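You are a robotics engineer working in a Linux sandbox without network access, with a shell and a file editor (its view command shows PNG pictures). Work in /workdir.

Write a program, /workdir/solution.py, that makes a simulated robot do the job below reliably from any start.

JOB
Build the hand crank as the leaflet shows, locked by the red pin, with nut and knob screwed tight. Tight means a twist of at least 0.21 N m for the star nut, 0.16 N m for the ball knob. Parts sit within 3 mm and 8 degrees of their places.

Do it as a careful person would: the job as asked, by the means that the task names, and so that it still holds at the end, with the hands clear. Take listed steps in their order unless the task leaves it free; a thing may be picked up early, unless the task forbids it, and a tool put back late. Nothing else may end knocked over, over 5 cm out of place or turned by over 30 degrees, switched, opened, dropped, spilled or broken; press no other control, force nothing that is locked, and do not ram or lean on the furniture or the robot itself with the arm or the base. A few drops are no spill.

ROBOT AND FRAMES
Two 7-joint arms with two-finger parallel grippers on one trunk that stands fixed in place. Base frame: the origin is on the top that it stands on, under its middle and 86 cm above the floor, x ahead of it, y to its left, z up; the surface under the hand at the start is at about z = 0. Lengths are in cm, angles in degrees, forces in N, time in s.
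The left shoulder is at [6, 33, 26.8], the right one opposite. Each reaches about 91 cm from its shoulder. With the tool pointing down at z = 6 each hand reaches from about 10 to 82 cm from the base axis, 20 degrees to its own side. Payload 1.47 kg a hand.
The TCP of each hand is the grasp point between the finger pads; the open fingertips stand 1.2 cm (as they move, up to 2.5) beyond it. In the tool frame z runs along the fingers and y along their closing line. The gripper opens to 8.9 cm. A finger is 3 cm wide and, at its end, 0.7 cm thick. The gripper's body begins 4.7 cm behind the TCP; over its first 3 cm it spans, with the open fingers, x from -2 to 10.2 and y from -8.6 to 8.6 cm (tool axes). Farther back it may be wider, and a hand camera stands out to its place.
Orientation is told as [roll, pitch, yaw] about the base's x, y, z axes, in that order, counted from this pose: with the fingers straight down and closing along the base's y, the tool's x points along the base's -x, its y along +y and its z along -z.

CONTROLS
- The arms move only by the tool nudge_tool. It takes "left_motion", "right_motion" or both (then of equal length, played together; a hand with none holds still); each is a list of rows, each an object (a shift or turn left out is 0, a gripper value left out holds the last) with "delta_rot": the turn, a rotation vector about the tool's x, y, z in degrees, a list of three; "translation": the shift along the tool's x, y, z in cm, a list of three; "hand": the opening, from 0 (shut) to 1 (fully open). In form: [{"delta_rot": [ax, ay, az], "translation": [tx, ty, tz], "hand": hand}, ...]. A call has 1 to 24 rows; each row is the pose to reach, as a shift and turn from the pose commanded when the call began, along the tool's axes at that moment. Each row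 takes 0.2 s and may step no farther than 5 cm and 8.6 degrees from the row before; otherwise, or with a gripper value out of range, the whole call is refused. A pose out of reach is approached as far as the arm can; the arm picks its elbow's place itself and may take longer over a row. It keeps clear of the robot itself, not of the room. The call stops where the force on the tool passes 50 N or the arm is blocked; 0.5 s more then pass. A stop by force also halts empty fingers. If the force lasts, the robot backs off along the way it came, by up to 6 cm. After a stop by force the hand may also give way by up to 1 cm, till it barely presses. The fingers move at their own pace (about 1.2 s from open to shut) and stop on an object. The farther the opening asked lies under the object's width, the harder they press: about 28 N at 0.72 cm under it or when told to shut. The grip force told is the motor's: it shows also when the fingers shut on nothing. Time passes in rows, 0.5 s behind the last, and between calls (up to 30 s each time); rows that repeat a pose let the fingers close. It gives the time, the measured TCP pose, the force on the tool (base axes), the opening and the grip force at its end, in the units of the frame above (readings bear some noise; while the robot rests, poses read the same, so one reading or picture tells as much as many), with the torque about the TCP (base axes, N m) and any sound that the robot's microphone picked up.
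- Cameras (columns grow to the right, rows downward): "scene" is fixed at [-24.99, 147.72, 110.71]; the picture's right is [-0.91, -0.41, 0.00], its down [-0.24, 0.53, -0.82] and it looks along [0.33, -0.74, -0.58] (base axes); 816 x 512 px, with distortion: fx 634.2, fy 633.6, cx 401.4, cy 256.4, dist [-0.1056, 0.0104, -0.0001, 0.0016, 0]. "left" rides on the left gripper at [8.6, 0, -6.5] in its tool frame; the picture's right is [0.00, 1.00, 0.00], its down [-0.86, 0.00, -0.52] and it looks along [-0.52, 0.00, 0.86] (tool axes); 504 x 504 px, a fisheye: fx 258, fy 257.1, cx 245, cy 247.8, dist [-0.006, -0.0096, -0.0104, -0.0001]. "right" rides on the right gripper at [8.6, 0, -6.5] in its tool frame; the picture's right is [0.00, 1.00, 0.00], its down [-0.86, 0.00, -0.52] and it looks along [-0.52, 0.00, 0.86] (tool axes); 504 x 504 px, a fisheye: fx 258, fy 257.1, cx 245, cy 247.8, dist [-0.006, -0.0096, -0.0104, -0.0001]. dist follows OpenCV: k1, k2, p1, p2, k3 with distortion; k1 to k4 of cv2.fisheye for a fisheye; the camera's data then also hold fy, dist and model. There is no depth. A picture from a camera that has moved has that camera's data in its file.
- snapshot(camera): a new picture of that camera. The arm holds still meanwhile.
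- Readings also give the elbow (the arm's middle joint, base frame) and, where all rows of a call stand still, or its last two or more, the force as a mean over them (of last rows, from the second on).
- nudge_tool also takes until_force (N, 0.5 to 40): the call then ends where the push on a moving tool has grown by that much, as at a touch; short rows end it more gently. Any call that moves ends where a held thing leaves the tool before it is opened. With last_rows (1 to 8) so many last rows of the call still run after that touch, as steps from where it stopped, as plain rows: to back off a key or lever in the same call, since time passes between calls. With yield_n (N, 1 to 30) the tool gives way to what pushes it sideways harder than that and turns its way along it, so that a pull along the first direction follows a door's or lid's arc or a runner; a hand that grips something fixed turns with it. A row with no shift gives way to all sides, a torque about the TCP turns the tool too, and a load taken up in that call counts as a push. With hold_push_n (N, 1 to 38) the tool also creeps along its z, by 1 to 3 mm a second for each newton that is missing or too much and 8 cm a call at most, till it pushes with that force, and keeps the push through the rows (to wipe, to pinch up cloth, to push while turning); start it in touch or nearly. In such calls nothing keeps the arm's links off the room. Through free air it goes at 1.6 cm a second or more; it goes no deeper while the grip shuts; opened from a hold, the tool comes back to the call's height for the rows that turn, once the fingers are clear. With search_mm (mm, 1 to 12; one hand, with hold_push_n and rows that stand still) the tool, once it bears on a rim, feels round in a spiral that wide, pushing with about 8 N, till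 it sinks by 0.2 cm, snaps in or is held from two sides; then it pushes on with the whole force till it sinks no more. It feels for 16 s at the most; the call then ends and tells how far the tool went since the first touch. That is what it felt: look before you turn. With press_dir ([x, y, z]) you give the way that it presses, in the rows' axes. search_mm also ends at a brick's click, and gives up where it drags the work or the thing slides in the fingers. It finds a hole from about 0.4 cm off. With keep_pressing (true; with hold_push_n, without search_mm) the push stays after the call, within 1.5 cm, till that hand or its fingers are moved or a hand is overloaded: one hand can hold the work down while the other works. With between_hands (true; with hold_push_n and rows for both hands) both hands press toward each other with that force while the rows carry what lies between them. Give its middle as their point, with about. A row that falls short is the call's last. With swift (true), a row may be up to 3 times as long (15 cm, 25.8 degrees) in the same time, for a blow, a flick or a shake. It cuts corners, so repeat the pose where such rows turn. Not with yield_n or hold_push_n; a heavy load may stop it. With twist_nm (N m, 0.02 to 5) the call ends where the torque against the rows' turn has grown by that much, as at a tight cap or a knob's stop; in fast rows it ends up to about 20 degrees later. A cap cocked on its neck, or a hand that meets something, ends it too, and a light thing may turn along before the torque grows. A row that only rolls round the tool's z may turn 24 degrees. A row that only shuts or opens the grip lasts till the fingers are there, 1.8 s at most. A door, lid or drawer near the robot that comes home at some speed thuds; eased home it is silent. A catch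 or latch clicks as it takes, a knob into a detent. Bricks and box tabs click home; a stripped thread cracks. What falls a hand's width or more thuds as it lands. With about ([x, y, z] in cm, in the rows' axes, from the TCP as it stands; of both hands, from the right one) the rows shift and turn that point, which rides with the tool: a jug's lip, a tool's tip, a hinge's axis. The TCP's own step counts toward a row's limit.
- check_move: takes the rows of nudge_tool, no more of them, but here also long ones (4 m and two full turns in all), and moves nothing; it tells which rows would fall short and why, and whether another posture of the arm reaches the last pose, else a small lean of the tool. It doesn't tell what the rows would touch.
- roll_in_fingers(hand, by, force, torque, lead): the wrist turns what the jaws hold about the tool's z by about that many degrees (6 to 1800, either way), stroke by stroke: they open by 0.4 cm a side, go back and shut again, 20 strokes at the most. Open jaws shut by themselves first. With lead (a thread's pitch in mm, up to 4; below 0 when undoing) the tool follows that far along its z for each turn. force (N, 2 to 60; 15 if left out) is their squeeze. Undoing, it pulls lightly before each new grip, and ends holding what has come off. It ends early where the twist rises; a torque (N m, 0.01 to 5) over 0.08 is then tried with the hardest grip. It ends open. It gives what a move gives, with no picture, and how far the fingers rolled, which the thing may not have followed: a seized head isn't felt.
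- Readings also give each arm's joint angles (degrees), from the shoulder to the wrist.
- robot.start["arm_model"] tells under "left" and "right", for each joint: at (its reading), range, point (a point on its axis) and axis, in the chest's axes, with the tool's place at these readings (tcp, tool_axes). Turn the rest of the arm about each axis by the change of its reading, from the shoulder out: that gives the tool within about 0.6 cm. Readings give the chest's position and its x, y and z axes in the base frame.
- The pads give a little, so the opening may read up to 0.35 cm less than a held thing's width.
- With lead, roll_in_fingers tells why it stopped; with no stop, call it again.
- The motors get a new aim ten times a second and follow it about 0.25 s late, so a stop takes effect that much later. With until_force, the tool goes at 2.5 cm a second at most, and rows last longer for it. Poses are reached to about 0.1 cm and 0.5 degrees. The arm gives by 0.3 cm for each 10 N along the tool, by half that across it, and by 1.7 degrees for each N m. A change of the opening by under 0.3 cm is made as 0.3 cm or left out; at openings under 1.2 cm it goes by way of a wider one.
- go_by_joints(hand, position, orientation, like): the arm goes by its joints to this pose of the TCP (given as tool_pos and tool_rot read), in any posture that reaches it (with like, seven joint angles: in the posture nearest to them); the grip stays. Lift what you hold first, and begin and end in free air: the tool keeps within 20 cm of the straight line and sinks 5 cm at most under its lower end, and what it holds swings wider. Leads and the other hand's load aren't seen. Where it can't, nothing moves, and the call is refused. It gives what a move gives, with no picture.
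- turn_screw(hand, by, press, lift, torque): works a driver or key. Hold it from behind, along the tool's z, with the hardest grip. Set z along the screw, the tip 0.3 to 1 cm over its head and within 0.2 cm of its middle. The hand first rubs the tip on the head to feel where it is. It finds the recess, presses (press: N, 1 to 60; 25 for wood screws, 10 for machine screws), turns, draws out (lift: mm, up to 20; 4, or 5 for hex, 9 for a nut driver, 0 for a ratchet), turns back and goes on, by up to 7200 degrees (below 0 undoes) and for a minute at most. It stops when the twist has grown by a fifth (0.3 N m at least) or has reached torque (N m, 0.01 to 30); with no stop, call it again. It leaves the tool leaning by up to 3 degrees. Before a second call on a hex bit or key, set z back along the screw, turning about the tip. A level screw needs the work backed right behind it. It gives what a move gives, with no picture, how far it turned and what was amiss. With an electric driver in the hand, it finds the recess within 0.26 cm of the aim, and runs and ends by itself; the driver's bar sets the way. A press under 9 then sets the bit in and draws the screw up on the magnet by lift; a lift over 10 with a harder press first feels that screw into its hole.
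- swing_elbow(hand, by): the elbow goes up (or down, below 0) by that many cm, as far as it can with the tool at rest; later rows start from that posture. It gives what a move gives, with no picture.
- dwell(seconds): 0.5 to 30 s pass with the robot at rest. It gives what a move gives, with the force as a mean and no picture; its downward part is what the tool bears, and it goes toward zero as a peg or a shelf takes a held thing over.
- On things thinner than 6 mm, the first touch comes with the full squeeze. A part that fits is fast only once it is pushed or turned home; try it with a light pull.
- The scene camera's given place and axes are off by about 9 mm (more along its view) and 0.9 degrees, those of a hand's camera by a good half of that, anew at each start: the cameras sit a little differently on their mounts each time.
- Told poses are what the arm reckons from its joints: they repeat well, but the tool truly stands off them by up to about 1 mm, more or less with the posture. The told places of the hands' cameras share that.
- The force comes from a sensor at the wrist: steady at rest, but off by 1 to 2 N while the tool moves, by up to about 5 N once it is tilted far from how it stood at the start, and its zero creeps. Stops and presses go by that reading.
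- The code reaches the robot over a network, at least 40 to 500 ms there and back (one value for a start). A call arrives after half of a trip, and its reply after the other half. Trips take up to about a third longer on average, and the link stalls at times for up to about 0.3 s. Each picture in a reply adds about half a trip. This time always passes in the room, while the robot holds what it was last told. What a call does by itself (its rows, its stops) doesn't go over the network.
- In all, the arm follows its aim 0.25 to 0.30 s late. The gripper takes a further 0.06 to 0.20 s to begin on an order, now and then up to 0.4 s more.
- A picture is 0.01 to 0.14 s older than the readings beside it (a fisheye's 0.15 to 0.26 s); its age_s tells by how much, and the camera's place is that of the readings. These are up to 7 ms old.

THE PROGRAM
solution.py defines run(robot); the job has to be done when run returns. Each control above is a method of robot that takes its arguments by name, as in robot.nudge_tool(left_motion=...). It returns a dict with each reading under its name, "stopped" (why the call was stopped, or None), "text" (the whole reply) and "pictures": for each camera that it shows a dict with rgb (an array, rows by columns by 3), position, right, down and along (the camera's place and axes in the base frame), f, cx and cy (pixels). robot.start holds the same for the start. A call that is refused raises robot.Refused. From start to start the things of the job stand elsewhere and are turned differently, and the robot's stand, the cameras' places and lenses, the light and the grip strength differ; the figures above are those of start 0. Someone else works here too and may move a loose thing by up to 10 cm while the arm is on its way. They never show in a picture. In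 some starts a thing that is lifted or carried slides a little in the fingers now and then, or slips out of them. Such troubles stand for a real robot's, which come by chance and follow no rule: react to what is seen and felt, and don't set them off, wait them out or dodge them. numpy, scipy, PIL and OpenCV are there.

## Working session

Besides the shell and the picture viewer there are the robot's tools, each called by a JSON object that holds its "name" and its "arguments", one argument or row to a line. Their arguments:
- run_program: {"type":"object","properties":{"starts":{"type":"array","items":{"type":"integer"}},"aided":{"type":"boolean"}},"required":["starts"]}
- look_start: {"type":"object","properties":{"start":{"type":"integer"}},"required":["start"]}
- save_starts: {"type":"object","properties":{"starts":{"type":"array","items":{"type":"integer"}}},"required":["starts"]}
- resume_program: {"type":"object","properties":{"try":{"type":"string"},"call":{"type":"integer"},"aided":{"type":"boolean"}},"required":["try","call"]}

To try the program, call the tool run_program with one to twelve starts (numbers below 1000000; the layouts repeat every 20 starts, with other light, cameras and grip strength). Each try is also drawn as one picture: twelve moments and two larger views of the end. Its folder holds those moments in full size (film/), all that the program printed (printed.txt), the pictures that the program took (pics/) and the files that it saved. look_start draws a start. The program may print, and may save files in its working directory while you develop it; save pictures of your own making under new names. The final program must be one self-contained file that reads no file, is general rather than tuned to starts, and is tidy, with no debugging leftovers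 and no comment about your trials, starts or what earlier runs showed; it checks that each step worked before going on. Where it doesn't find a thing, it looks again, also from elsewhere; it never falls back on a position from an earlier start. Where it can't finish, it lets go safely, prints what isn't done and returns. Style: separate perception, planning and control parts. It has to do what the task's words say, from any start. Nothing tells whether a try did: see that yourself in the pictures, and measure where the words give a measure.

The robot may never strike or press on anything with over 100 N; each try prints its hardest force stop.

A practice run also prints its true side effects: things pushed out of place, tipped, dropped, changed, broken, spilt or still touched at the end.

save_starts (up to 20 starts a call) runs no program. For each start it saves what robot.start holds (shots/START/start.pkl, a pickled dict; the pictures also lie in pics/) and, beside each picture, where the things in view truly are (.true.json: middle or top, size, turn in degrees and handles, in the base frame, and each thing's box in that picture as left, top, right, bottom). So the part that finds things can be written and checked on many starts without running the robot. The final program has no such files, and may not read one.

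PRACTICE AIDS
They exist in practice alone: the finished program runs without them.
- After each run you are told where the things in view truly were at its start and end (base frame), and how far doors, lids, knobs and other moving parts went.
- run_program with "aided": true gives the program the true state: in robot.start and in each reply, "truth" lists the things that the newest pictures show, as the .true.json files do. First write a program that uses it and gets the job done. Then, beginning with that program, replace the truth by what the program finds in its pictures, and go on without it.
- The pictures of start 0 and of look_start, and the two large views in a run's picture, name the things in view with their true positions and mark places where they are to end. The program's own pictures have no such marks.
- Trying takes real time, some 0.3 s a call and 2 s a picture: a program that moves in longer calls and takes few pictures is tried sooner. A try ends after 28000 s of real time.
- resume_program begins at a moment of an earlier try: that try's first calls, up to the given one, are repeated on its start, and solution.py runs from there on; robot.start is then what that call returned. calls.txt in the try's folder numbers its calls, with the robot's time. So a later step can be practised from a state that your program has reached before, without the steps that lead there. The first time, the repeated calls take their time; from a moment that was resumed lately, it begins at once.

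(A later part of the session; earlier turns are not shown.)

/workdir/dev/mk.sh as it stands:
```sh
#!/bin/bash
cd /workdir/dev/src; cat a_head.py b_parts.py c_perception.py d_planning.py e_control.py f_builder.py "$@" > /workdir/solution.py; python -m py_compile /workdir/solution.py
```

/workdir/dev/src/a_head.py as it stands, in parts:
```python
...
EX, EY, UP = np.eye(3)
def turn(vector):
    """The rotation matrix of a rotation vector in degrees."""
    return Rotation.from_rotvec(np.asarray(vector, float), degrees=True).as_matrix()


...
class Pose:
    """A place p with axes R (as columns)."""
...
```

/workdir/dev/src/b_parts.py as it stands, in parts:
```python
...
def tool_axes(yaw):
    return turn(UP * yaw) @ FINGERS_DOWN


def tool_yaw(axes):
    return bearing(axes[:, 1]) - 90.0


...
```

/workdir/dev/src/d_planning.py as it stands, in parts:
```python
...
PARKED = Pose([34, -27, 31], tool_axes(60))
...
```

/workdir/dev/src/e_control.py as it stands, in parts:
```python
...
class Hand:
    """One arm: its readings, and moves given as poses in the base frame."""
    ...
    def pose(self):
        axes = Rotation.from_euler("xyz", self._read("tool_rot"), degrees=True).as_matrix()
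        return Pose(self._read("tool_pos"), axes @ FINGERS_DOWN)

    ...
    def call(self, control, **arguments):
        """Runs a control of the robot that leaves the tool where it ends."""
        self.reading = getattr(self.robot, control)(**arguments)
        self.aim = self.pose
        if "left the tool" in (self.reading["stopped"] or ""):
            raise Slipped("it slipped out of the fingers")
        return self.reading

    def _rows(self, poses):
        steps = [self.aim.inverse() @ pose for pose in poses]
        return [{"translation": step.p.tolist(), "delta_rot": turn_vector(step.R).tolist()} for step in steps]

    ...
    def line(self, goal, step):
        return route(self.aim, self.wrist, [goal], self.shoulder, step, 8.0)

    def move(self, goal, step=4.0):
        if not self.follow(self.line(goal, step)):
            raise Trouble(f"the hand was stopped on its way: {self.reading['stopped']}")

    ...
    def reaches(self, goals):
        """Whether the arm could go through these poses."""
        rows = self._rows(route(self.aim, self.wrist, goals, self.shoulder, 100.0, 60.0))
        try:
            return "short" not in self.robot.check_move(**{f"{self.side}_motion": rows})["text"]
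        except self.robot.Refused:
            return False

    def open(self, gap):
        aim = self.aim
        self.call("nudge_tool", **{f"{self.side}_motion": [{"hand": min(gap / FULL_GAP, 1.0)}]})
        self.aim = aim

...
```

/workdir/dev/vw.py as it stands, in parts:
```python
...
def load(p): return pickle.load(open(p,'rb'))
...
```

{"name": "run_program", "arguments": {
  "starts": [0,3,4,7,9,10],
  "aided": true
}}

```text
start 0: the program ran to its end; ended at 1972 s after 1059 calls; force stops 0; side effects: none; picture: runs/046_start0/film.png
truly, at the start (base frame, cm): bronze thrust washer middle [26.8, 48.0, 4.3], turned -90.0 degrees; brass bushing middle [30.3, 55.5, 5.2], turned -90.0 degrees; chain sprocket middle [38.3, 49.0, 5.1], turned -90.0 degrees; crank arm middle [41.8, 12.2, 4.5], turned -90.0 degrees; steel top washer middle [25.8, 40.0, 4.2], turned -90.0 degrees; lock pin middle [31.3, 6.5, 6.9], turned -90.0 degrees; star nut middle [26.3, 22.0, 4.1], turned -90.0 degrees; ball knob middle [28.3, 14.0, 5.3], turned -90.0 degrees; wing nut middle [58.4, 42.1, 38.1], turned 102.0 degrees; bottom right sixteen-drawer parts cabinet drawer middle [61.3, 40.5, 38.9], slid to 0.0 (shut 0.0, open 12.5); bottom third sixteen-drawer parts cabinet drawer middle [61.3, 50.2, 38.9], slid to 0.0 (shut 0.0, open 12.5); bottom second sixteen-drawer parts cabinet drawer middle [61.3, 59.9, 38.9], slid to 0.0 (shut 0.0, open 12.5); nut middle [58.4, 71.2, 37.6], turned 102.0 degrees; crank mount middle [36.3, 31.0, 8.1], turned -90.0 degrees; bottom left sixteen-drawer parts cabinet drawer middle [61.3, 69.6, 38.9], slid to 0.0 (shut 0.0, open 12.5); nail middle [56.0, -15.0, 8.1], slid to 0.0 (shut 0.0, open 3.6)
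truly, at the end (base frame, cm): chain sprocket middle [36.4, 36.1, 8.9], turned -92.0 degrees; crank arm middle [36.2, 30.2, 9.9], turned -92.0 degrees; steel top washer middle [36.4, 36.0, 10.9], turned -151.0 degrees; lock pin middle [36.2, 29.6, 8.0], turned -92.0 degrees; star nut middle [36.3, 36.0, 11.9], turned 53.0 degrees; ball knob middle [36.0, 23.4, 11.5], turned -92.0 degrees; crank mount middle [36.3, 31.0, 8.1], turned -91.0 degrees; crank parts board middle [34.3, 31.0, 4.3], turned -90.0 degrees; corded drill middle [39.1, -40.1, 3.1], turned -180.0 degrees; crank leaflet middle [58.0, 28.0, 13.0], turned -90.0 degrees; drill trigger middle [37.1, -38.4, 2.3], slid to -0.0 (shut 0.0, open 0.8); drill chuck middle [50.6, -33.5, 3.1], turned to 0.0 degrees (shut 0.0, open 360.0); bottom right sixteen-drawer parts cabinet drawer middle [61.3, 40.5, 38.9], slid to 0.0 (shut 0.0, open 12.5); burred steel strip middle [41.0, -15.0, 0.3], turned 86.0 degrees; nail middle [56.0, -15.0, 8.1], slid to 0.0 (shut 0.0, open 3.6); block with a started nail middle [56.0, -15.0, 3.2], turned 83.0 degrees
truly, parts that move: bottom right sixteen-drawer parts cabinet drawer slides from 0 (shut) to 125 (open) mm: 0 at the start, 0 to 0 on the way, 0 at the end; bottom third sixteen-drawer parts cabinet drawer slides from 0 (shut) to 125 (open) mm: 0 at the start, 0 to 0 on the way, 0 at the end; bottom second sixteen-drawer parts cabinet drawer slides from 0 (shut) to 125 (open) mm: 0 at the start, 0 to 0 on the way, 0 at the end; bottom left sixteen-drawer parts cabinet drawer slides from 0 (shut) to 125 (open) mm: 0 at the start, 0 to 0 on the way, 0 at the end; nail slides from 0 (shut) to 36 (open) mm: 0 at the start, 0 to 0 on the way, 0 at the end; drill chuck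 turns from 0 (shut) to 360 (open) degrees: 0 at the start, 0 to 0 on the way, 0 at the end; drill trigger slides from 0 (shut) to 8 (open) mm: -0 at the start, -0 to -0 on the way, -0 at the end
bronze washer: dropped
steel washer: dropped
steel washer: it is not seen in the fingers as it should be
star nut: dropped
star nut: the fingers met something beside it
star nut: the fingers met something beside it
The crank is built, locked and screwed tight.

start 3: the program ran to its end; ended at 1479 s after 788 calls; force stops 0; side effects: none; picture: runs/046_start3/film.png
truly, at the start (base frame, cm): bronze thrust washer middle [26.8, 38.0, 4.3], turned -90.0 degrees; brass bushing middle [30.3, 45.5, 5.2], turned -90.0 degrees; chain sprocket middle [38.3, 39.0, 5.1], turned -90.0 degrees; crank arm middle [41.8, 2.2, 4.5], turned -90.0 degrees; steel top washer middle [25.8, 30.0, 4.2], turned -90.0 degrees; lock pin middle [31.3, -3.5, 6.9], turned -90.0 degrees; star nut middle [26.3, 12.0, 4.1], turned -90.0 degrees; ball knob middle [28.3, 4.0, 5.3], turned -90.0 degrees; nut middle [58.4, 41.8, 37.6], turned 102.0 degrees; bottom third sixteen-drawer parts cabinet drawer middle [61.3, 40.2, 38.9], slid to 0.0 (shut 0.0, open 12.5); wing nut middle [58.4, 32.1, 38.1], turned 102.0 degrees; bottom right sixteen-drawer parts cabinet drawer middle [61.3, 30.5, 38.9], slid to 0.0 (shut 0.0, open 12.5); crank mount middle [36.3, 21.0, 8.1], turned -90.0 degrees; crank leaflet middle [58.0, 18.0, 13.0], turned -90.0 degrees; crank parts board middle [34.3, 21.0, 4.3], turned -90.0 degrees; paint can lid middle [58.0, 60.0, 9.8], turned -90.0 degrees
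truly, at the end (base frame, cm): chain sprocket middle [36.3, 26.0, 8.9], turned -91.0 degrees; crank arm middle [36.2, 20.2, 9.9], turned -91.0 degrees; steel top washer middle [36.3, 26.1, 10.9], turned -91.0 degrees; lock pin middle [36.2, 19.5, 8.0], turned -90.0 degrees; star nut middle [36.3, 26.0, 11.9], turned -111.0 degrees; ball knob middle [36.2, 13.4, 11.5], turned -89.0 degrees; crank mount middle [36.3, 21.0, 8.1], turned -90.0 degrees; crank parts board middle [34.3, 21.0, 4.3], turned -90.0 degrees; burred steel strip middle [41.0, -25.0, 0.3], turned 86.0 degrees; nail middle [56.0, -25.0, 8.1], slid to 0.0 (shut 0.0, open 3.6); crank leaflet middle [58.0, 18.0, 13.0], turned -90.0 degrees; corded drill middle [39.1, -50.1, 3.1], turned -180.0 degrees; block with a started nail middle [56.0, -25.0, 3.2], turned 83.0 degrees; drill trigger middle [37.1, -48.4, 2.3], slid to -0.0 (shut 0.0, open 0.8); drill chuck middle [50.6, -43.5, 3.1], turned to 0.0 degrees (shut 0.0, open 360.0); plywood sample middle [30.0, 61.0, 0.6], turned 90.0 degrees
truly, parts that move: bottom third sixteen-drawer parts cabinet drawer slides from 0 (shut) to 125 (open) mm: 0 at the start, 0 to 0 on the way, 0 at the end; bottom right sixteen-drawer parts cabinet drawer slides from 0 (shut) to 125 (open) mm: 0 at the start, 0 to 0 on the way, 0 at the end; nail slides from 0 (shut) to 36 (open) mm: 0 at the start, 0 to 0 on the way, 0 at the end; drill chuck turns from 0 (shut) to 360 (open) degrees: 0 at the start, 0 to 0 on the way, 0 at the end; drill trigger slides from 0 (shut) to 8 (open) mm: -0 at the start, -0 to -0 on the way, -0 at the end
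crank arm: it is no longer where it was
star nut: dropped
star nut: it is not seen in the fingers as it should be
The crank is built, locked and screwed tight.

start 4: the program ran to its end; ended at 1814 s after 1152 calls; force stops 0; side effects: none; picture: runs/046_start4/film.png
truly, at the start (base frame, cm): bronze thrust washer middle [26.8, 38.0, 4.3], turned -90.0 degrees; brass bushing middle [30.3, 45.5, 5.2], turned -90.0 degrees; chain sprocket middle [38.3, 39.0, 5.1], turned -90.0 degrees; crank arm middle [41.8, 2.2, 4.5], turned -90.0 degrees; steel top washer middle [25.8, 30.0, 4.2], turned -90.0 degrees; lock pin middle [31.3, -3.5, 6.9], turned -90.0 degrees; star nut middle [26.3, 12.0, 4.1], turned -90.0 degrees; ball knob middle [28.3, 4.0, 5.3], turned -90.0 degrees; nut middle [58.4, 41.8, 37.6], turned 102.0 degrees; bottom second sixteen-drawer parts cabinet drawer middle [61.3, 49.9, 38.9], slid to 0.0 (shut 0.0, open 12.5); bottom third sixteen-drawer parts cabinet drawer middle [61.3, 40.2, 38.9], slid to 0.0 (shut 0.0, open 12.5); nut middle [58.4, 61.2, 37.6], turned 102.0 degrees; nut middle [61.6, 58.1, 37.6], turned 70.0 degrees; bottom left sixteen-drawer parts cabinet drawer middle [61.3, 59.6, 38.9], slid to 0.0 (shut 0.0, open 12.5); bottom right sixteen-drawer parts cabinet drawer middle [61.3, 30.5, 38.9], slid to 0.0 (shut 0.0, open 12.5); paint can lid middle [58.0, 60.0, 9.8], turned -90.0 degrees
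truly, at the end (base frame, cm): chain sprocket middle [36.3, 26.0, 8.9], turned -90.0 degrees; crank arm middle [36.4, 20.2, 9.9], turned -90.0 degrees; steel top washer middle [36.4, 26.0, 11.0], turned -60.0 degrees; lock pin middle [31.3, -3.5, 6.9], turned -90.0 degrees; star nut middle [38.1, 4.1, 4.1], turned -124.0 degrees; ball knob middle [28.3, 4.0, 5.3], turned -90.0 degrees; crank mount middle [36.4, 21.0, 8.1], turned -90.0 degrees; crank parts board middle [34.3, 21.0, 4.3], turned -90.0 degrees; wing nut middle [58.4, 32.1, 38.1], turned 102.0 degrees; nut middle [58.4, 41.8, 37.6], turned 102.0 degrees; burred steel strip middle [41.0, -25.0, 0.3], turned 86.0 degrees; nail middle [56.0, -25.0, 8.1], slid to 0.0 (shut 0.0, open 3.6); wing nut middle [61.6, 29.0, 38.1], turned 70.0 degrees; bottom right sixteen-drawer parts cabinet drawer middle [61.3, 30.5, 38.9], slid to 0.0 (shut 0.0, open 12.5); nut middle [61.6, 38.7, 37.6], turned 70.0 degrees; crank leaflet middle [58.0, 18.0, 13.0], turned -90.0 degrees
truly, parts that move: bottom second sixteen-drawer parts cabinet drawer slides from 0 (shut) to 125 (open) mm: 0 at the start, 0 to 0 on the way, 0 at the end; bottom third sixteen-drawer parts cabinet drawer slides from 0 (shut) to 125 (open) mm: 0 at the start, 0 to 0 on the way, 0 at the end; bottom left sixteen-drawer parts cabinet drawer slides from 0 (shut) to 125 (open) mm: 0 at the start, 0 to 0 on the way, 0 at the end; bottom right sixteen-drawer parts cabinet drawer slides from 0 (shut) to 125 (open) mm: 0 at the start, 0 to 0 on the way, 0 at the end; nail slides from 0 (shut) to 36 (open) mm: 0 at the start, 0 to 0 on the way, 0 at the end; drill chuck turns from 0 (shut) to 360 (open) degrees: 0 at the start, 0 to 0 on the way, 0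 at the end
steel washer: dropped
star nut: dropped
star nut: the arm fell short of a pose
star nut: the arm fell short of a pose
star nut: the arm fell short of a pose
star nut: the arm fell short of a pose
Stopped: the star nut could not be fitted
Not fitted: star nut, red pin, ball knob

start 7: the program ran to its end; ended at 1561 s after 1035 calls; force stops 0; side effects: none; picture: runs/046_start7/film.png
truly, at the start (base frame, cm): bronze thrust washer middle [21.8, 38.0, 4.3], turned -90.0 degrees; brass bushing middle [25.3, 45.5, 5.2], turned -90.0 degrees; chain sprocket middle [33.3, 39.0, 5.1], turned -90.0 degrees; crank arm middle [36.8, 2.2, 4.5], turned -90.0 degrees; steel top washer middle [20.8, 30.0, 4.2], turned -90.0 degrees; lock pin middle [26.3, -3.5, 6.9], turned -90.0 degrees; star nut middle [21.3, 12.0, 4.1], turned -90.0 degrees; ball knob middle [23.3, 4.0, 5.3], turned -90.0 degrees; wing nut middle [53.4, 32.0, 38.1], turned 102.0 degrees; paint can lid middle [53.0, 60.0, 9.8], turned -90.0 degrees; bottom right sixteen-drawer parts cabinet drawer middle [56.3, 30.5, 38.9], slid to 0.0 (shut 0.0, open 12.5); crank leaflet middle [53.0, 18.0, 13.0], turned -90.0 degrees; blue paint can middle [53.0, 60.0, 4.9], turned -90.0 degrees; crank mount middle [31.3, 21.0, 8.1], turned -90.0 degrees; plywood sample middle [25.0, 61.0, 0.6], turned 90.0 degrees; crank parts board middle [29.3, 21.0, 4.3], turned -90.0 degrees
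truly, at the end (base frame, cm): chain sprocket middle [31.2, 26.0, 8.9], turned -90.0 degrees; crank arm middle [31.2, 20.2, 9.9], turned -90.0 degrees; steel top washer middle [31.2, 26.0, 11.0], turned -105.0 degrees; lock pin middle [26.3, -3.5, 6.9], turned -90.0 degrees; star nut middle [31.9, 46.3, 4.1], turned -94.0 degrees; ball knob middle [23.3, 4.0, 5.3], turned -90.0 degrees; crank mount middle [31.3, 21.0, 8.1], turned -90.0 degrees; crank parts board middle [29.3, 21.0, 4.3], turned -90.0 degrees; bottom right sixteen-drawer parts cabinet drawer middle [56.3, 30.5, 38.9], slid to 0.0 (shut 0.0, open 12.5); nail middle [51.0, -25.0, 8.1], slid to 0.0 (shut 0.0, open 3.6); crank leaflet middle [53.0, 18.0, 13.0], turned -90.0 degrees; burred steel strip middle [36.0, -25.0, 0.3], turned 86.0 degrees; block with a started nail middle [51.0, -25.0, 3.2], turned 83.0 degrees; corded drill middle [34.1, -50.1, 3.1], turned 180.0 degrees; drill chuck middle [45.6, -43.5, 3.1], turned to 0.0 degrees (shut 0.0, open 360.0); drill trigger middle [32.1, -48.4, 2.3], slid to -0.0 (shut 0.0, open 0.8)
truly, parts that move: bottom right sixteen-drawer parts cabinet drawer slides from 0 (shut) to 125 (open) mm: 0 at the start, 0 to 0 on the way, 0 at the end; nail slides from 0 (shut) to 36 (open) mm: 0 at the start, 0 to 0 on the way, 0 at the end; drill chuck turns from 0 (shut) to 360 (open) degrees: 0 at the start, 0 to 0 on the way, 0 at the end; drill trigger slides from 0 (shut) to 8 (open) mm: -0 at the start, -0 to -0 on the way, -0 at the end
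bronze washer: dropped
star nut: dropped
star nut: the fingers met something beside it
star nut: the arm fell short of a pose
star nut: the arm fell short of a pose
star nut: it slipped out of the fingers
star nut: it slipped out of the fingers
Stopped: the star nut could not be fitted
Not fitted: star nut, red pin, ball knob

start 9: the program ran to its end; ended at 2382 s after 1473 calls; force stops 1, the hardest at 50 N; side effects: none; picture: runs/046_start9/film.png
truly, at the start (base frame, cm): bronze thrust washer middle [21.8, 43.0, 4.3], turned -90.0 degrees; brass bushing middle [25.3, 50.5, 5.2], turned -90.0 degrees; chain sprocket middle [33.3, 44.0, 5.1], turned -90.0 degrees; crank arm middle [36.8, 7.2, 4.5], turned -90.0 degrees; steel top washer middle [20.8, 35.0, 4.2], turned -90.0 degrees; lock pin middle [26.3, 1.5, 6.9], turned -90.0 degrees; star nut middle [21.3, 17.0, 4.1], turned -90.0 degrees; ball knob middle [23.3, 9.0, 5.3], turned -90.0 degrees; nut middle [53.4, 46.8, 37.6], turned 102.0 degrees; wing nut middle [53.4, 37.0, 38.1], turned 102.0 degrees; bottom third sixteen-drawer parts cabinet drawer middle [56.3, 45.2, 38.9], slid to 0.0 (shut 0.0, open 12.5); bottom second sixteen-drawer parts cabinet drawer middle [56.3, 54.9, 38.9], slid to 0.0 (shut 0.0, open 12.5); bottom right sixteen-drawer parts cabinet drawer middle [56.3, 35.5, 38.9], slid to 0.0 (shut 0.0, open 12.5); crank leaflet middle [53.0, 23.0, 13.0], turned -90.0 degrees; crank mount middle [31.3, 26.0, 8.1], turned -90.0 degrees; crank parts board middle [29.3, 26.0, 4.3], turned -90.0 degrees
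truly, at the end (base frame, cm): chain sprocket middle [31.4, 31.0, 8.9], turned 180.0 degrees; crank arm middle [31.3, 25.2, 9.9], turned -90.0 degrees; steel top washer middle [31.4, 31.1, 10.9], turned -89.0 degrees; lock pin middle [31.3, 24.6, 8.0], turned -91.0 degrees; star nut middle [31.4, 31.0, 11.9], turned 12.0 degrees; ball knob middle [31.3, 18.4, 11.5], turned -90.0 degrees; crank mount middle [31.3, 26.0, 8.1], turned -90.0 degrees; crank parts board middle [29.3, 26.0, 4.3], turned -90.0 degrees; wing nut middle [53.4, 37.0, 38.1], turned 102.0 degrees; crank leaflet middle [53.0, 23.0, 13.0], turned -90.0 degrees; bottom right sixteen-drawer parts cabinet drawer middle [56.3, 35.5, 38.9], slid to 0.0 (shut 0.0, open 12.5); nail middle [51.0, -20.0, 8.1], slid to 0.0 (shut 0.0, open 3.6); nut middle [53.4, 46.8, 37.6], turned 102.0 degrees; corded drill middle [34.1, -45.1, 3.1], turned 180.0 degrees; bottom third sixteen-drawer parts cabinet drawer middle [56.3, 45.2, 38.9], slid to 0.0 (shut 0.0, open 12.5); burred steel strip middle [36.0, -20.0, 0.3], turned 86.0 degrees
truly, parts that move: bottom third sixteen-drawer parts cabinet drawer slides from 0 (shut) to 125 (open) mm: 0 at the start, 0 to 0 on the way, 0 at the end; bottom second sixteen-drawer parts cabinet drawer slides from 0 (shut) to 125 (open) mm: 0 at the start, 0 to 0 on the way, 0 at the end; bottom right sixteen-drawer parts cabinet drawer slides from 0 (shut) to 125 (open) mm: 0 at the start, 0 to 0 on the way, 0 at the end; nail slides from 0 (shut) to 36 (open) mm: 0 at the start, 0 to 0 on the way, 0 at the end; drill chuck turns from 0 (shut) to 360 (open) degrees: 0 at the start, 0 to 0 on the way, 0 at the end
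sprocket: dropped
sprocket: the fingers missed it
steel washer: dropped
steel washer: it is no longer where it was
steel washer: it is no longer where it was
steel washer: the fingers missed it
steel washer: the fingers missed it
steel washer: the fingers missed it
star nut: dropped
star nut: the fingers met something beside it
The crank is built, locked and screwed tight.

start 10: the program ran to its end; ended at 1589 s after 1051 calls; force stops 0; side effects: none; picture: runs/046_start10/film.png
truly, at the start (base frame, cm): bronze thrust washer middle [26.8, 43.0, 4.3], turned -90.0 degrees; brass bushing middle [30.3, 50.5, 5.2], turned -90.0 degrees; chain sprocket middle [38.3, 44.0, 5.1], turned -90.0 degrees; crank arm middle [41.8, 7.2, 4.5], turned -90.0 degrees; steel top washer middle [25.8, 35.0, 4.2], turned -90.0 degrees; lock pin middle [31.3, 1.5, 6.9], turned -90.0 degrees; star nut middle [26.3, 17.0, 4.1], turned -90.0 degrees; ball knob middle [28.3, 9.0, 5.3], turned -90.0 degrees; wing nut middle [58.4, 37.1, 38.1], turned 102.0 degrees; bottom third sixteen-drawer parts cabinet drawer middle [61.3, 45.2, 38.9], slid to 0.0 (shut 0.0, open 12.5); bottom right sixteen-drawer parts cabinet drawer middle [61.3, 35.5, 38.9], slid to 0.0 (shut 0.0, open 12.5); bottom left sixteen-drawer parts cabinet drawer middle [61.3, 64.6, 38.9], slid to 0.0 (shut 0.0, open 12.5); paint can lid middle [58.0, 65.0, 9.8], turned -90.0 degrees; crank mount middle [36.3, 26.0, 8.1], turned -90.0 degrees; crank leaflet middle [58.0, 23.0, 13.0], turned -90.0 degrees; crank parts board middle [34.3, 26.0, 4.3], turned -90.0 degrees
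truly, at the end (base frame, cm): chain sprocket middle [36.2, 31.0, 8.9], turned -90.0 degrees; crank arm middle [36.2, 25.1, 9.9], turned -90.0 degrees; steel top washer middle [36.3, 30.9, 11.0], turned -90.0 degrees; lock pin middle [31.3, 1.5, 6.9], turned -90.0 degrees; star nut middle [41.1, 4.0, 4.1], turned 20.0 degrees; ball knob middle [28.3, 9.0, 5.3], turned -90.0 degrees; crank mount middle [36.3, 26.0, 8.1], turned -90.0 degrees; crank parts board middle [34.3, 26.0, 4.3], turned -90.0 degrees; wing nut middle [58.4, 37.1, 38.1], turned 102.0 degrees; corded drill middle [39.1, -45.1, 3.1], turned -180.0 degrees; crank leaflet middle [58.0, 23.0, 13.0], turned -90.0 degrees; burred steel strip middle [41.0, -20.0, 0.3], turned 86.0 degrees; bottom right sixteen-drawer parts cabinet drawer middle [61.3, 35.5, 38.9], slid to 0.0 (shut 0.0, open 12.5); nail middle [56.0, -20.0, 8.1], slid to 0.0 (shut 0.0, open 3.6); drill trigger middle [37.1, -43.4, 2.3], slid to -0.0 (shut 0.0, open 0.8); drill chuck middle [50.6, -38.5, 3.1], turned to 0.0 degrees (shut 0.0, open 360.0)
truly, parts that move: bottom third sixteen-drawer parts cabinet drawer slides from 0 (shut) to 125 (open) mm: 0 at the start, 0 to 0 on the way, 0 at the end; bottom right sixteen-drawer parts cabinet drawer slides from 0 (shut) to 125 (open) mm: 0 at the start, 0 to 0 on the way, 0 at the end; bottom left sixteen-drawer parts cabinet drawer slides from 0 (shut) to 125 (open) mm: 0 at the start, 0 to 0 on the way, 0 at the end; nail slides from 0 (shut) to 36 (open) mm: 0 at the start, 0 to 0 on the way, 0 at the end; drill chuck turns from 0 (shut) to 360 (open) degrees: 0 at the start, 0 to 0 on the way, 0 at the end; drill trigger slides from 0 (shut) to 8 (open) mm: -0 at the start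, -0 to -0 on the way, -0 at the end
star nut: dropped
star nut: the arm fell short of a pose
star nut: the arm fell short of a pose
star nut: the arm fell short of a pose
Stopped: the star nut could not be fitted
Not fitted: star nut, red pin, ball knob
```

```bash
cd /workdir/runs; for s in 4 7 10; do echo "#### $s"; sed -n '/DROPPED star/,$p' 046_start$s/dbg.txt | grep -v -E "track_mount|track_arm|_find |in_hand" | cut -c1-210 | head -48; done
```

```text
#### 4
 647 DROPPED star nut carry f 0.63 ([27.4, 19.2, 4.1], 180, -89.0) mount [36.3  26.16  3.32]
 647 TROUBLE dropped [36.35 26.24 17.43] 0.0 
 651 ===== star nut pic 49
 661 inspect star nut False 0.00/0.38 False 
 692 transfer star nut None 0 
 692 transfer star nut None 0 
 692 transfer star nut None 0 
 692 transfer star nut None 0 
 692 transfer star nut None 0 
 692 transfer star nut None 0 
 692 transfer star nut None 0 
 692 transfer star nut None 0 
 692 transfer star nut lean 120 at [-1.18 -0.   -0.34] goal t90 grasp [26.77 18.19  5.93] y-119 l60 release y-90 l30 checks 2 
 732 confirm star nut True 0.85/0.85 [27.36 19.16  4.14] t179.5 y-48.3 TRUE d[-0.04 -0.04  0.04] t180 y-89.0 
 745 confirm star nut False 0.49/0.49 [27.36 19.16  4.14] t179.7 y-55.4 TRUE d[ 0.06 -0.04  0.04] t180 y-89.0 
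 755 TROUBLE the arm fell short of a pose [26.13 13.97 18.33] 3.13 clock: 755.7
left_tool_pos: [26.13, 13.97, 18.33]
left_tool_rot: [28.4, -22.5, -102.7]
left_contact_force: [-0.3, -0.3, 0.4]
left_wrist_torque: [0.06, -0.01, 0.
 797 ===== star nut pic 61
 805 inspect star nut False 0.00/0.39 False 
 838 transfer star nut None 0 
 838 transfer star nut None 0 
 838 transfer star nut None 0 
 838 transfer star nut None 0 
 838 transfer star nut None 0 
 838 transfer star nut None 0 
 838 transfer star nut None 0 
 838 transfer star nut None 0 
 838 transfer star nut lean 120 at [-1.18 -0.   -0.35] goal t90 grasp [27.52 17.98  5.92] y-119 l60 release y-90 l30 checks 2 
 881 confirm star nut True 0.86/0.86 [28.1  18.98  4.14] t179.3 y-3.3 TRUE d[ 0.   -0.02  0.04] t180 y-89.0 
 893 confirm star nut False 0.42/0.42 [28.1  18.98  4.14] t179.2 y-7.5 TRUE d[ 0.   -0.02  0.04] t180 y-89.0 
 902 TROUBLE the arm fell short of a pose [26.18 13.86 18.29] 3.13 clock: 902.6
left_tool_pos: [26.18, 13.86, 18.29]
left_tool_rot: [28.1, -22.4, -102.7]
left_contact_force: [0.0, 0.3, -0.1]
left_wrist_torque: [-0.05, 0.0, -0.0
 942 ===== star nut pic 73
 951 inspect star nut False 0.00/0.45 False 
 982 transfer star nut None 0 
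 982 transfer star nut None 0 
 982 transfer star nut None 0 
 982 transfer star nut None 0 
 982 transfer star nut None 0 
 982 transfer star nut None 0 
 982 transfer star nut None 0 
 982 transfer star nut None 0 
#### 7
 576 DROPPED star nut carry f 0.24 ([26.6, 11.5, 4.1], 180, -115.0) mount [31.27 25.94  3.31]
 576 TROUBLE dropped [26.23 18.98 17.46] 0.0 
 580 ===== star nut pic 47
 588 inspect star nut False 0.00/0.47 False 
 618 transfer star nut None 0 
 618 transfer star nut None 0 
 618 transfer star nut None 0 
 618 transfer star nut None 0 
 618 transfer star nut None 0 
 618 transfer star nut None 0 
 618 transfer star nut None 0 
 618 transfer star nut None 0 
 618 transfer star nut None 0 
 618 transfer star nut None 0 
 618 transfer star nut lean 178 at [ 0.   -0.   -0.48] goal t178 grasp [26.7  11.42  5.84] y34 l1 release y-101 l1 checks 2 
 655 confirm star nut True 0.92/0.92 [26.67 11.45  4.15] t179.4 y18.9 TRUE d[ 0.07 -0.05  0.05] t180 y-115.0 
 660 TROUBLE the fingers met something beside it [26.68 11.5   6.16] 4.72 
 663 ===== star nut pic 58
 677 inspect star nut False 0.00/0.44 False 
 707 drag star nut (array([26.67, 11.43,  7.39]), -89.99999999999999, 0.00011459665253710227, array([-6.,  0.,  0.])) 
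 754 ===== star nut pic 68
 773 inspect star nut False 0.00/0.41 False 
 803 transfer star nut None 1 
 803 transfer star nut None 0 
 803 transfer star nut None 0 
 803 transfer star nut None 0 
 803 transfer star nut None 0 
 803 transfer star nut None 0 
 803 transfer star nut None 0 
 803 transfer star nut None 0 
 803 transfer star nut None 0 
 803 transfer star nut None 0 
 803 transfer star nut lean 179 at [ 0.   -0.   -0.48] goal t179 grasp [25.82 11.36  5.84] y34 l1 release y-101 l1 checks 4 
 843 confirm star nut True 0.93/0.93 [25.79 11.36  4.14] t179.4 y41.7 TRUE d[-0.01 -0.04  0.04] t180 y-115.0 
 853 confirm star nut False 0.46/0.54 [25.79 11.36  4.14] t179.4 y34.3 TRUE d[-0.01 -0.04  0.04] t180 y-115.0 
 878 ===== star nut pic 80
 888 inspect star nut False 0.00/0.46 False 
 921 transfer star nut None 0 
 921 transfer star nut None 0 
 921 transfer star nut None 0 
 921 transfer star nut None 0 
 921 transfer star nut None 0 
 921 transfer star nut None 0 
 921 transfer star nut None 0 
 921 transfer star nut None 0 
 921 transfer star nut None 0 
 921 transfer star nut lean 119 at [-1.15  0.   -0.36] goal t90 grasp [34.31  1.78  5.91] y-70 l60 release y-90 l29 checks 2 
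 955 TROUBLE the arm fell short of a pose [34.38  1.75 17.17] 4.76 clock: 955.5
#### 10
 521 DROPPED star nut carry f 0.93 ([30.1, 29.3, 4.4], 166, -110.0) mount [36.3  31.02  3.33]
 521 TROUBLE dropped [36.22 30.98 17.41] 0.0 
 524 ===== star nut pic 35
 533 inspect star nut False 0.00/0.48 False 
 561 transfer star nut None 0 
 561 transfer star nut None 0 
 561 transfer star nut None 0 
 561 transfer star nut None 0 
 561 transfer star nut None 0 
 561 transfer star nut None 0 
 561 transfer star nut None 0 
 561 transfer star nut None 0 
 561 transfer star nut None 0 
 561 transfer star nut None 0 
 561 transfer star nut lean 168 at [ 0.   -0.   -0.44] goal t164 grasp [30.04 29.61  6.22] y39 l9 release y-96 l9 checks 2 
 598 confirm star nut True 0.94/0.94 [30.06 29.4   4.5 ] t165.2 y1.3 TRUE d[-0.04  0.1   0.1 ] t166 y-110.0 
 609 confirm star nut False 0.54/0.54 [30.06 29.4   4.5 ] t165.2 y1.5 TRUE d[0.06 0.   0.1 ] t166 y-110.0 
 634 ===== star nut pic 47
 644 inspect star nut False 0.00/0.46 False 
 675 transfer star nut None 0 
 675 transfer star nut None 0 
 675 transfer star nut None 0 
 675 transfer star nut None 0 
 675 transfer star nut None 0 
 675 transfer star nut None 0 
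 675 transfer star nut None 0 
 675 transfer star nut None 0 
 675 transfer star nut None 0 
 675 transfer star nut None 0 
 675 transfer star nut lean 171 at [-0.02 -0.   -0.32] goal t178 grasp [38.94  7.76  6.01] y-64 l7 release y-94 l7 checks 2 
 712 confirm star nut True 0.91/0.91 [38.84  8.03  4.16] t179.6 y-98.6 TRUE d[0.04 0.13 0.06] t180 y85.0 
 725 confirm star nut False 0.55/0.55 [38.84  8.03  4.16] t179.6 y-80.6 TRUE d[-0.06  0.03  0.06] t180 y85.0 
 741 ===== star nut pic 59
 750 inspect star nut False 0.00/0.46 False 
 779 transfer star nut None 0 
 779 transfer star nut None 0 
 779 transfer star nut None 0 
 779 transfer star nut None 0 
 779 transfer star nut None 0 
 779 transfer star nut None 0 
 779 transfer star nut None 0 
 779 transfer star nut None 0 
 779 transfer star nut None 0 
 779 transfer star nut None 0 
 779 transfer star nut lean 170 at [-0.02 -0.   -0.32] goal t177 grasp [39.13  7.74  6.03] y-65 l7 release y-95 l7 checks 2 
 816 confirm star nut True 0.91/0.91 [39.07  7.99  4.18] t178.9 y-27.6 TRUE d[0.07 0.09 0.08] t180 y85.0 
 826 confirm star nut False 0.51/0.54 [39.07  7.99  4.18] t178.8 y-21.6 TRUE d[-0.03 -0.01  0.08] t180 y85.0 
 845 ===== star nut pic 71
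```

```bash
cd /workdir/runs; for s in 4 7 10 0 3 9; do echo "#### $s"; sed -n '/DROPPED star/,$p' 046_start$s/dbg.txt | sed '/===== red pin/,$d' | grep -E "DROPPED|transfer star nut lean|TROUBLE|drag|lower|screw" | cut -c1-150 | sed 's/star nut//' | tail -n 22; done; grep -A12 "out of reach" 046_start4/calls.txt | head -5 | cut -c1-300
```

```text
#### 4
 647 DROPPED  carry f 0.63 ([27.4, 19.2, 4.1], 180, -89.0) mount [36.3  26.16  3.32]
 647 TROUBLE dropped [36.35 26.24 17.43] 0.0 
 692 transfer  lean 120 at [-1.18 -0.   -0.34] goal t90 grasp [26.77 18.19  5.93] y-119 l60 release y-90 l30 checks 2 
 755 TROUBLE the arm fell short of a pose [26.13 13.97 18.33] 3.13 clock: 755.7
 838 transfer  lean 120 at [-1.18 -0.   -0.35] goal t90 grasp [27.52 17.98  5.92] y-119 l60 release y-90 l30 checks 2 
 902 TROUBLE the arm fell short of a pose [26.18 13.86 18.29] 3.13 clock: 902.6
 982 transfer  lean 173 at [-0.04 -0.01 -0.26] goal t179 grasp [28.79 18.8   6.04] y-179 l7 release y-89 l7 checks 2 
1099 transfer  lean 172 at [-0.03 -0.   -0.29] goal t179 grasp [39.04  2.94  6.01] y-58 l7 release y-88 l7 checks 2 
1218 transfer  lean 180 at [ 0.   -0.   -0.47] goal t180 grasp [38.84  3.17  5.83] y-58 l0 release y-103 l0 checks 2 
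1337 transfer  lean 119 at [-1.17 -0.   -0.35] goal t90 grasp [39.16  1.99  5.93] y-72 l60 release y-90 l29 checks 2 
1371 TROUBLE the arm fell short of a pose [39.14  1.93 17.15] 4.67 clock: 1371.0
1424 transfer  lean 120 at [-1.17 -0.   -0.35] goal t90 grasp [39.16  2.    5.92] y-72 l60 release y-90 l30 checks 2 
1457 TROUBLE the arm fell short of a pose [39.31  2.1  17.18] 4.76 clock: 1457.0
1509 drag  (array([38.79,  3.19,  7.36]), -89.99999999999999, 0.00011459665253710227, array([ 3. , -5.2,  0. ])) 
1611 transfer  lean 140 at [ 0.85  0.   -0.06] goal t90 grasp [41.01 -0.96  6.23] y-253 l40 release y60 l50 checks 4 
1733 transfer  lean 82 at [-0.    0.   -0.42] goal t46 grasp [31.27 36.45  6.9 ] y54 l19 release y-240 l36 checks 2 
#### 7
 576 DROPPED  carry f 0.24 ([26.6, 11.5, 4.1], 180, -115.0) mount [31.27 25.94  3.31]
 576 TROUBLE dropped [26.23 18.98 17.46] 0.0 
 618 transfer  lean 178 at [ 0.   -0.   -0.48] goal t178 grasp [26.7  11.42  5.84] y34 l1 release y-101 l1 checks 2 
 660 TROUBLE the fingers met something beside it [26.68 11.5   6.16] 4.72 
 707 drag  (array([26.67, 11.43,  7.39]), -89.99999999999999, 0.00011459665253710227, array([-6.,  0.,  0.])) 
 803 transfer  lean 179 at [ 0.   -0.   -0.48] goal t179 grasp [25.82 11.36  5.84] y34 l1 release y-101 l1 checks 4 
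 921 transfer  lean 119 at [-1.15  0.   -0.36] goal t90 grasp [34.31  1.78  5.91] y-70 l60 release y-90 l29 checks 2 
 955 TROUBLE the arm fell short of a pose [34.38  1.75 17.17] 4.76 clock: 955.5
1004 transfer  lean 140 at [-0.85 -0.   -0.06] goal t90 grasp [34.2   2.12  6.22] y-70 l40 release y-90 l50 checks 2 
1040 TROUBLE the arm fell short of a pose [34.23  2.16 17.44] 4.76 clock: 1040.2
1089 drag  (array([33.89,  2.97,  7.37]), -89.99999999999999, 0.00011459665253710227, array([ 3. , -5.2,  0. ])) 
1188 transfer  lean 130 at [-0.96 -0.   -0.08] goal t90 grasp [35.7   0.39  6.1 ] y-250 l50 release y-90 l40 checks 2 
1298 transfer  lean 41 at [-1.08  0.01 -0.4 ] goal t0 grasp [21.83 43.07  6.97] y-92 l54 release y-90 l41 checks 2 
1352 TROUBLE it slipped out of the fingers [29.11 34.   18.24] 0.0 
1395 transfer  lean 121 at [-1.16  0.   -0.36] goal t90 grasp [27.91 43.18  5.91] y-257 l60 release y-90 l31 checks 2 
1450 TROUBLE it slipped out of the fingers [28.9  44.06 18.36] 0.0 
1495 drag  (array([27.51, 46.01,  7.36]), -89.99999999999999, 0.00011459665253710227, array([6., 0., 0.])) 
#### 10
 521 DROPPED  carry f 0.93 ([30.1, 29.3, 4.4], 166, -110.0) mount [36.3  31.02  3.33]
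 521 TROUBLE dropped [36.22 30.98 17.41] 0.0 
 561 transfer  lean 168 at [ 0.   -0.   -0.44] goal t164 grasp [30.04 29.61  6.22] y39 l9 release y-96 l9 checks 2 
 675 transfer  lean 171 at [-0.02 -0.   -0.32] goal t178 grasp [38.94  7.76  6.01] y-64 l7 release y-94 l7 checks 2 
 779 transfer  lean 170 at [-0.02 -0.   -0.32] goal t177 grasp [39.13  7.74  6.03] y-65 l7 release y-95 l7 checks 2 
 883 transfer  lean 170 at [-0.02 -0.   -0.33] goal t177 grasp [39.02  7.76  6.01] y-65 l7 release y-95 l7 checks 2 
 990 transfer  lean 137 at [-1.14  0.   -0.31] goal t177 grasp [39.12  7.42  6.27] y-67 l40 release y-82 l40 checks 2 
1106 transfer  lean 147 at [ 0.75  0.02 -0.08] goal t90 grasp [38.7   7.65  6.35] y69 l30 release y90 l57 checks 2 
1163 TROUBLE the arm fell short of a pose [26.63 19.24 18.15] 3.13 clock: 1163.0
1230 transfer  lean 177 at [-0.    0.   -0.51] goal t177 grasp [39.04  8.11  5.85] y-55 l0 release y-100 l0 checks 2 
1350 transfer  lean 118 at [-1.03 -0.01 -0.14] goal t90 grasp [39.39  6.62  5.93] y-70 l60 release y-105 l28 checks 2 
1384 TROUBLE the arm fell short of a pose [39.3   6.65 17.13] 4.75 clock: 1384.6
1436 transfer  lean 117 at [-1.13 -0.   -0.37] goal t90 grasp [39.3   6.86  5.92] y-70 l60 release y-105 l27 checks 2 
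1468 TROUBLE the arm fell short of a pose [39.33  6.96 17.15] 4.68 clock: 1468.4
1519 drag  (array([38.9 ,  8.04,  7.44]), -89.99999999999999, 0.00011459665253710227, array([ 3. , -5.2,  0. ])) 
#### 0
 870 DROPPED  carry f 0.16 ([22.4, 25.0, 4.1], 180, -135.0) mount [36.23 35.97  3.33]
 870 TROUBLE dropped [31.97 29.97 17.57] 0.0 
 921 transfer  lean 120 at [-1.16 -0.   -0.36] goal t90 grasp [21.97 23.75  5.93] y-105 l60 release y-90 l30 checks 2 
1048 transfer  lean 60 at [-0.55 -0.   -0.42] goal t0 grasp [33.63 45.13  6.91] y-81 l31 release y-90 l60 checks 2 
1095 TROUBLE the fingers met something beside it [33.8  45.23  7.9 ] 4.72 
1145 transfer  lean 60 at [-0.55 -0.   -0.42] goal t0 grasp [33.62 45.12  6.9 ] y-81 l31 release y-90 l60 checks 2 
1183 TROUBLE the fingers met something beside it [33.75 45.17  8.01] 4.68 
1230 drag  (array([33.31, 45.74,  8.88]), -89.99999999999999, 0.00011459665253710227, array([0., 6., 0.])) 
1338 transfer  lean 0 at [-0.  -0.  -0.7] goal t0 grasp [32.89 50.86  6.17] y-63 l0 release y-90 l0 checks 3 
1426 lower True 0.78 [0.1  0.06] [-0.5  0.5  0.8] 
1606 screw_down 6.12 None 
#### 3
 660 DROPPED  carry f 0.04 ([28.2, 14.9, 4.1], 0, -90.0) mount [36.25 26.06  3.33]
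 660 TROUBLE dropped [30.52 17.99 17.48] 0.0 
 710 transfer  lean 0 at [-0.01  0.   -0.66] goal t0 grasp [28.7  15.04  6.33] y0 l19 release y-90 l0 checks 2 
 778 TROUBLE it is not seen in the fingers as it should be [36.27 26.1  17.47] 3.15 
 861 transfer  lean 0 at [-0.  -0.  -0.7] goal t0 grasp [28.29 15.01  6.17] y-90 l0 release y-90 l0 checks 2 
 933 lower True 0.74 [ 0.01 -0.01] [-0.7  0.  -0.3] 
1108 screw_down 6.06 None 
#### 9
1430 DROPPED  carry f 0.02 ([17.9, 20.7, 4.1], 180, -153.0) mount [31.28 30.93  3.34]
1430 TROUBLE dropped [25.52 22.99 17.42] 0.0 
1475 transfer  lean 119 at [-1.17 -0.   -0.35] goal t90 grasp [18.55 19.48  5.97] y-63 l60 release y-90 l29 checks 2 
1519 TROUBLE the fingers met something beside it [18.65 19.37  7.62] 4.66 
1560 drag  (array([17.98, 20.63,  7.41]), -89.99999999999999, 0.00011459665253710227, array([ 4.24, -4.24,  0.  ])) 
1647 transfer  lean 120 at [-1.17 -0.   -0.35] goal t90 grasp [18.85 17.92  5.96] y-122 l60 release y-90 l30 checks 2 
1762 transfer  lean 30 at [-0.07  0.   -0.38] goal t0 grasp [21.98 47.06  5.95] y-93 l60 release y-90 l30 checks 2 
1836 lower True 0.88 [-0.01  0.02] [0.8 0.5 1.8] 
1847 transfer  lean 0 at [ 0.  -0.  -0.7] goal t0 grasp [31.35 30.92 14.78] y-91 l0 release y-91 l0 checks 1 
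1868 lower True 0.78 [0.06 0.04] [-0.7 -0.1  1.1] 
2046 screw_down 6.08 None 
```

```bash
cd /workdir/runs; sed -n '/ 755 TROUBLE/,+4p' 046_start4/dbg.txt | cut -c1-200; grep -n -E " 75[0-9]\.[0-9]" 046_start4/calls.txt | cut -c1-260 | head -12; ls 046_start4; cat /workdir/dev/src/x_p2.py; grep -n -E " 95[0-9]\.[0-9]" 046_start7/calls.txt | cut -c1-200 | head;  grep -n -E " 138[0-9]\.[0-9]" 046_start10/calls.txt | cut -c1-200 | head
```

```text
 755 TROUBLE the arm fell short of a pose [26.13 13.97 18.33] 3.13 clock: 755.7
left_tool_pos: [26.13, 13.97, 18.33]
left_tool_rot: [28.4, -22.5, -102.7]
left_contact_force: [-0.3, -0.3, 0.4]
left_wrist_torque: [0.06, -0.01, 0.
533:533 750.8 s nudge_tool
534:534 752.3 s nudge_tool
535:535 755.7 s nudge_tool
536:536 756.6 s nudge_tool
537:537 758.2 s nudge_tool
538:538 759.7 s nudge_tool
calls.txt
dbg.txt
film
film.png
log.pkl
pics
printed.txt
solution.py
def run(robot):
    np.set_printoptions(precision=2, suppress=True, linewidth=170)
    h = Hand(robot, 'left'); Hand(robot, 'right').move(PARKED)
    h.move(Pose([32, 30, 26], tool_axes(-90)))
    for gap in (3.1, 0.0):
        h.open(gap)
        for lean in (0, 8, 16, 30, 45, 60, -16, -30):
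            R = tool_axes(0) @ turn(EY * lean)
            L = finger_length(h.gap); tip = np.array([36.0, -8.0, 0]) if 0 else np.array([27.5, 20.0, 3.3])
            R = turn(UP * -90) @ R
            if R[2, 0] * lean < 0: R = tool_axes(-90) @ turn(EY * -lean)
            P = Pose(tip - R[:, 2] * L, R)
            try:
                h.move(h.aim.at_height(22)); h.move(P.at_height(22)); h.settle(P.shifted(UP * 2.2))
                t = h.feel(P.shifted(-UP * 0.5), 0.04, 1.5)
                Q = h.pose; z = Q.at([0, 0, L])[2] - 3.3
                print(gap, lean, t, 'tip centre over board %.2f' % z, 'half width %.2f' % (z / max(abs(Q.R[2, 0]), 1e-3)), h.force)
            except Trouble as e: print(lean, e)
            if gap == 0 and lean == 30: break
    h.move(h.aim.at_height(22))
650:650 950.9 s nudge_tool
651:651 953.9 s nudge_tool
652:652 955.5 s nudge_tool
653:653 956.3 s nudge_tool
654:654 958.0 s nudge_tool
655:655 958.8 s nudge_tool
656:656 959.6 s nudge_tool
930:930 1382.6 s nudge_tool
931:931 1384.6 s nudge_tool
932:932 1385.5 s nudge_tool
933:933 1387.3 s nudge_tool
934:934 1388.2 s nudge_tool
935:935 1389.0 s nudge_tool
```

```bash
cd /workdir/dev; cat > src/x_p2.py <<'EOF'
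def run(robot):
    np.set_printoptions(precision=1, suppress=True, linewidth=170)
    h = Hand.__new__(Hand); h.robot, h.side, h.reading = robot, 'left', robot.start
    h.shoulder = np.array([6, 33, 26.8]); h.aim = h.pose
    print(h.pose.p, h.reading['left_tool_rot'], h.reading['left_joint angles'], h.reading['left_elbow'])
    goal = Pose([26.2, 13.9, 18.3], tool_axes(tool_yaw(h.pose.R)))
    rows = h._rows(h.line(goal, 2.5))
    print(robot.check_move(left_motion=rows)['text'][:500])
    for k in range(2):
        r = h.call('nudge_tool', left_motion=h._rows(h.line(goal, 2.5)))
        print(h.pose.p, r['left_tool_rot'], r['left_joint angles'], r['left_elbow'], [l for l in r['text'].split('\n') if not l.startswith(('left_', 'right_', 'chest', 'clock'))])
EOF
./mk.sh x_p2.py; python - <<'EOF'
import pickle
s=pickle.load(open('/workdir/shots/0/start.pkl','rb')); print(s['arm_model']['left']['range'])
EOF
```

```text
[[-175.0, 175.0], [-116.0, 118.0], [-175.0, 175.0], [-3.0, 181.0], [-175.0, 175.0], [-95.0, 178.0], [-175.0, 175.0]]
```

{"name": "resume_program", "arguments": {
  "try": "046_start4",
  "call": 534,
  "aided": true
}}

```text
start 4: the program ran to its end; ended at 754 s after 3 calls; force stops 0; side effects: crank nut is still touched; picture: runs/047_start4/film.png
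truly, at the start (base frame, cm): bronze thrust washer middle [26.8, 38.0, 4.3], turned -90.0 degrees; brass bushing middle [30.3, 45.5, 5.2], turned -90.0 degrees; chain sprocket middle [38.3, 39.0, 5.1], turned -90.0 degrees; crank arm middle [41.8, 2.2, 4.5], turned -90.0 degrees; steel top washer middle [25.8, 30.0, 4.2], turned -90.0 degrees; lock pin middle [31.3, -3.5, 6.9], turned -90.0 degrees; star nut middle [26.3, 12.0, 4.1], turned -90.0 degrees; ball knob middle [28.3, 4.0, 5.3], turned -90.0 degrees; nut middle [58.4, 41.8, 37.6], turned 102.0 degrees; bottom second sixteen-drawer parts cabinet drawer middle [61.3, 49.9, 38.9], slid to 0.0 (shut 0.0, open 12.5); bottom third sixteen-drawer parts cabinet drawer middle [61.3, 40.2, 38.9], slid to 0.0 (shut 0.0, open 12.5); nut middle [58.4, 61.2, 37.6], turned 102.0 degrees; nut middle [61.6, 58.1, 37.6], turned 70.0 degrees; bottom left sixteen-drawer parts cabinet drawer middle [61.3, 59.6, 38.9], slid to 0.0 (shut 0.0, open 12.5); bottom right sixteen-drawer parts cabinet drawer middle [61.3, 30.5, 38.9], slid to 0.0 (shut 0.0, open 12.5); paint can lid middle [58.0, 60.0, 9.8], turned -90.0 degrees
truly, at the end (base frame, cm): bronze thrust washer middle [36.3, 26.1, 6.8], turned -90.0 degrees; brass bushing middle [36.3, 26.1, 8.9], turned -105.0 degrees; chain sprocket middle [36.3, 26.1, 8.9], turned -90.0 degrees; crank arm middle [36.3, 20.3, 9.9], turned -90.0 degrees; steel top washer middle [36.3, 26.1, 11.0], turned -60.0 degrees; lock pin middle [31.3, -3.5, 6.9], turned -90.0 degrees; star nut middle [26.2, 13.0, 16.3], turned -40.0 degrees; ball knob middle [28.3, 4.0, 5.3], turned -90.0 degrees; crank mount middle [36.3, 21.1, 8.1], turned -90.0 degrees; crank parts board middle [34.3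, 21.0, 4.3], turned -90.0 degrees; burred steel strip middle [41.0, -25.0, 0.3], turned 86.0 degrees; nail middle [56.0, -25.0, 8.1], slid to 0.0 (shut 0.0, open 3.6); crank leaflet middle [58.0, 18.0, 13.0], turned -90.0 degrees; corded drill middle [39.1, -50.1, 3.1], turned -180.0 degrees; block with a started nail middle [56.0, -25.0, 3.2], turned 83.0 degrees; drill trigger middle [37.1, -48.4, 2.3], slid to -0.0 (shut 0.0, open 0.8)
truly, parts that move: bottom second sixteen-drawer parts cabinet drawer slides from 0 (shut) to 125 (open) mm: 0 at the start, 0 to 0 on the way, 0 at the end; bottom third sixteen-drawer parts cabinet drawer slides from 0 (shut) to 125 (open) mm: 0 at the start, 0 to 0 on the way, 0 at the end; bottom left sixteen-drawer parts cabinet drawer slides from 0 (shut) to 125 (open) mm: 0 at the start, 0 to 0 on the way, 0 at the end; bottom right sixteen-drawer parts cabinet drawer slides from 0 (shut) to 125 (open) mm: 0 at the start, 0 to 0 on the way, 0 at the end; nail slides from 0 (shut) to 36 (open) mm: 0 at the start, 0 to 0 on the way, 0 at the end; drill chuck turns from 0 (shut) to 360 (open) degrees: 0 at the start, 0 to 0 on the way, 0 at the end; drill trigger slides from 0 (shut) to 8 (open) mm: -0 at the start, -0 to -0 on the way, -0 at the end
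[26.3 14.  18.3] [-0.2, -0.1, -89.6] [-18.9, -61.9, 51.7, 153.0, 44.8, 80.4, 92.6] [-15.69, 21.21, 43.49]
every row is in reach
[26.1 13.9 18.3] [0.2, 0.1, -89.8] [-18.4, -62.5, 51.8, 153.2, 44.8, 80.3, 92.9] [-15.91, 21.41, 43.18] ["left joints allow a turn about the tool's z of: [360.0, -90.0]"]
[26.2 13.9 18.3] [0.2, 0.1, -89.8] [-18.5, -62.3, 52.0, 153.0, 44.9, 80.2, 93.0] [-15.91, 21.29, 43.31] ["left joints allow a turn about the tool's z of: [360.0, -90.0]"]
```

```bash
cd /workdir/dev; cat > src/x_p2.py <<'EOF'
def run(robot):
    np.set_printoptions(precision=1, suppress=True, linewidth=170)
    h = Hand(robot, 'left'); r = Hand(robot, 'right'); r.move(PARKED)
    h.move(Pose([32, 30, 26], tool_axes(-90)))
    def rest(r): return [l for l in r['text'].split('\n') if not l.startswith(('left_', 'right_', 'chest', 'clock', 'left joints'))]
    for park in (PARKED, Pose([26, -52, 36], tool_axes(0))):
        r.move(park)
        for p, yaw in (([34.4, 1.75, 17.2], -70), ([39.3, 6.6, 17.2], -70), ([30, 10, 17.2], -90)):
            h.move(Pose(p, tool_axes(yaw)))
            R = tool_axes(yaw) @ turn(EY * 60)
            if R[2, 0] < 0: R = tool_axes(yaw) @ turn(EY * -60)
            ok = h.reaches([Pose(p, R)])
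            fine = robot.check_move(left_motion=h._rows(h.line(Pose(p, R), 2.5)))['text'][:300]
            x = h.call('nudge_tool', left_motion=h._rows(h.line(Pose(p, R), 2.5)))
            print(ok, fine, h.pose.p, round(180 - h.pose.tilt), x['left_joint angles'], rest(x))
            h.move(Pose(p, tool_axes(yaw)))
EOF
./mk.sh x_p2.py
```

```text
(no output)
```

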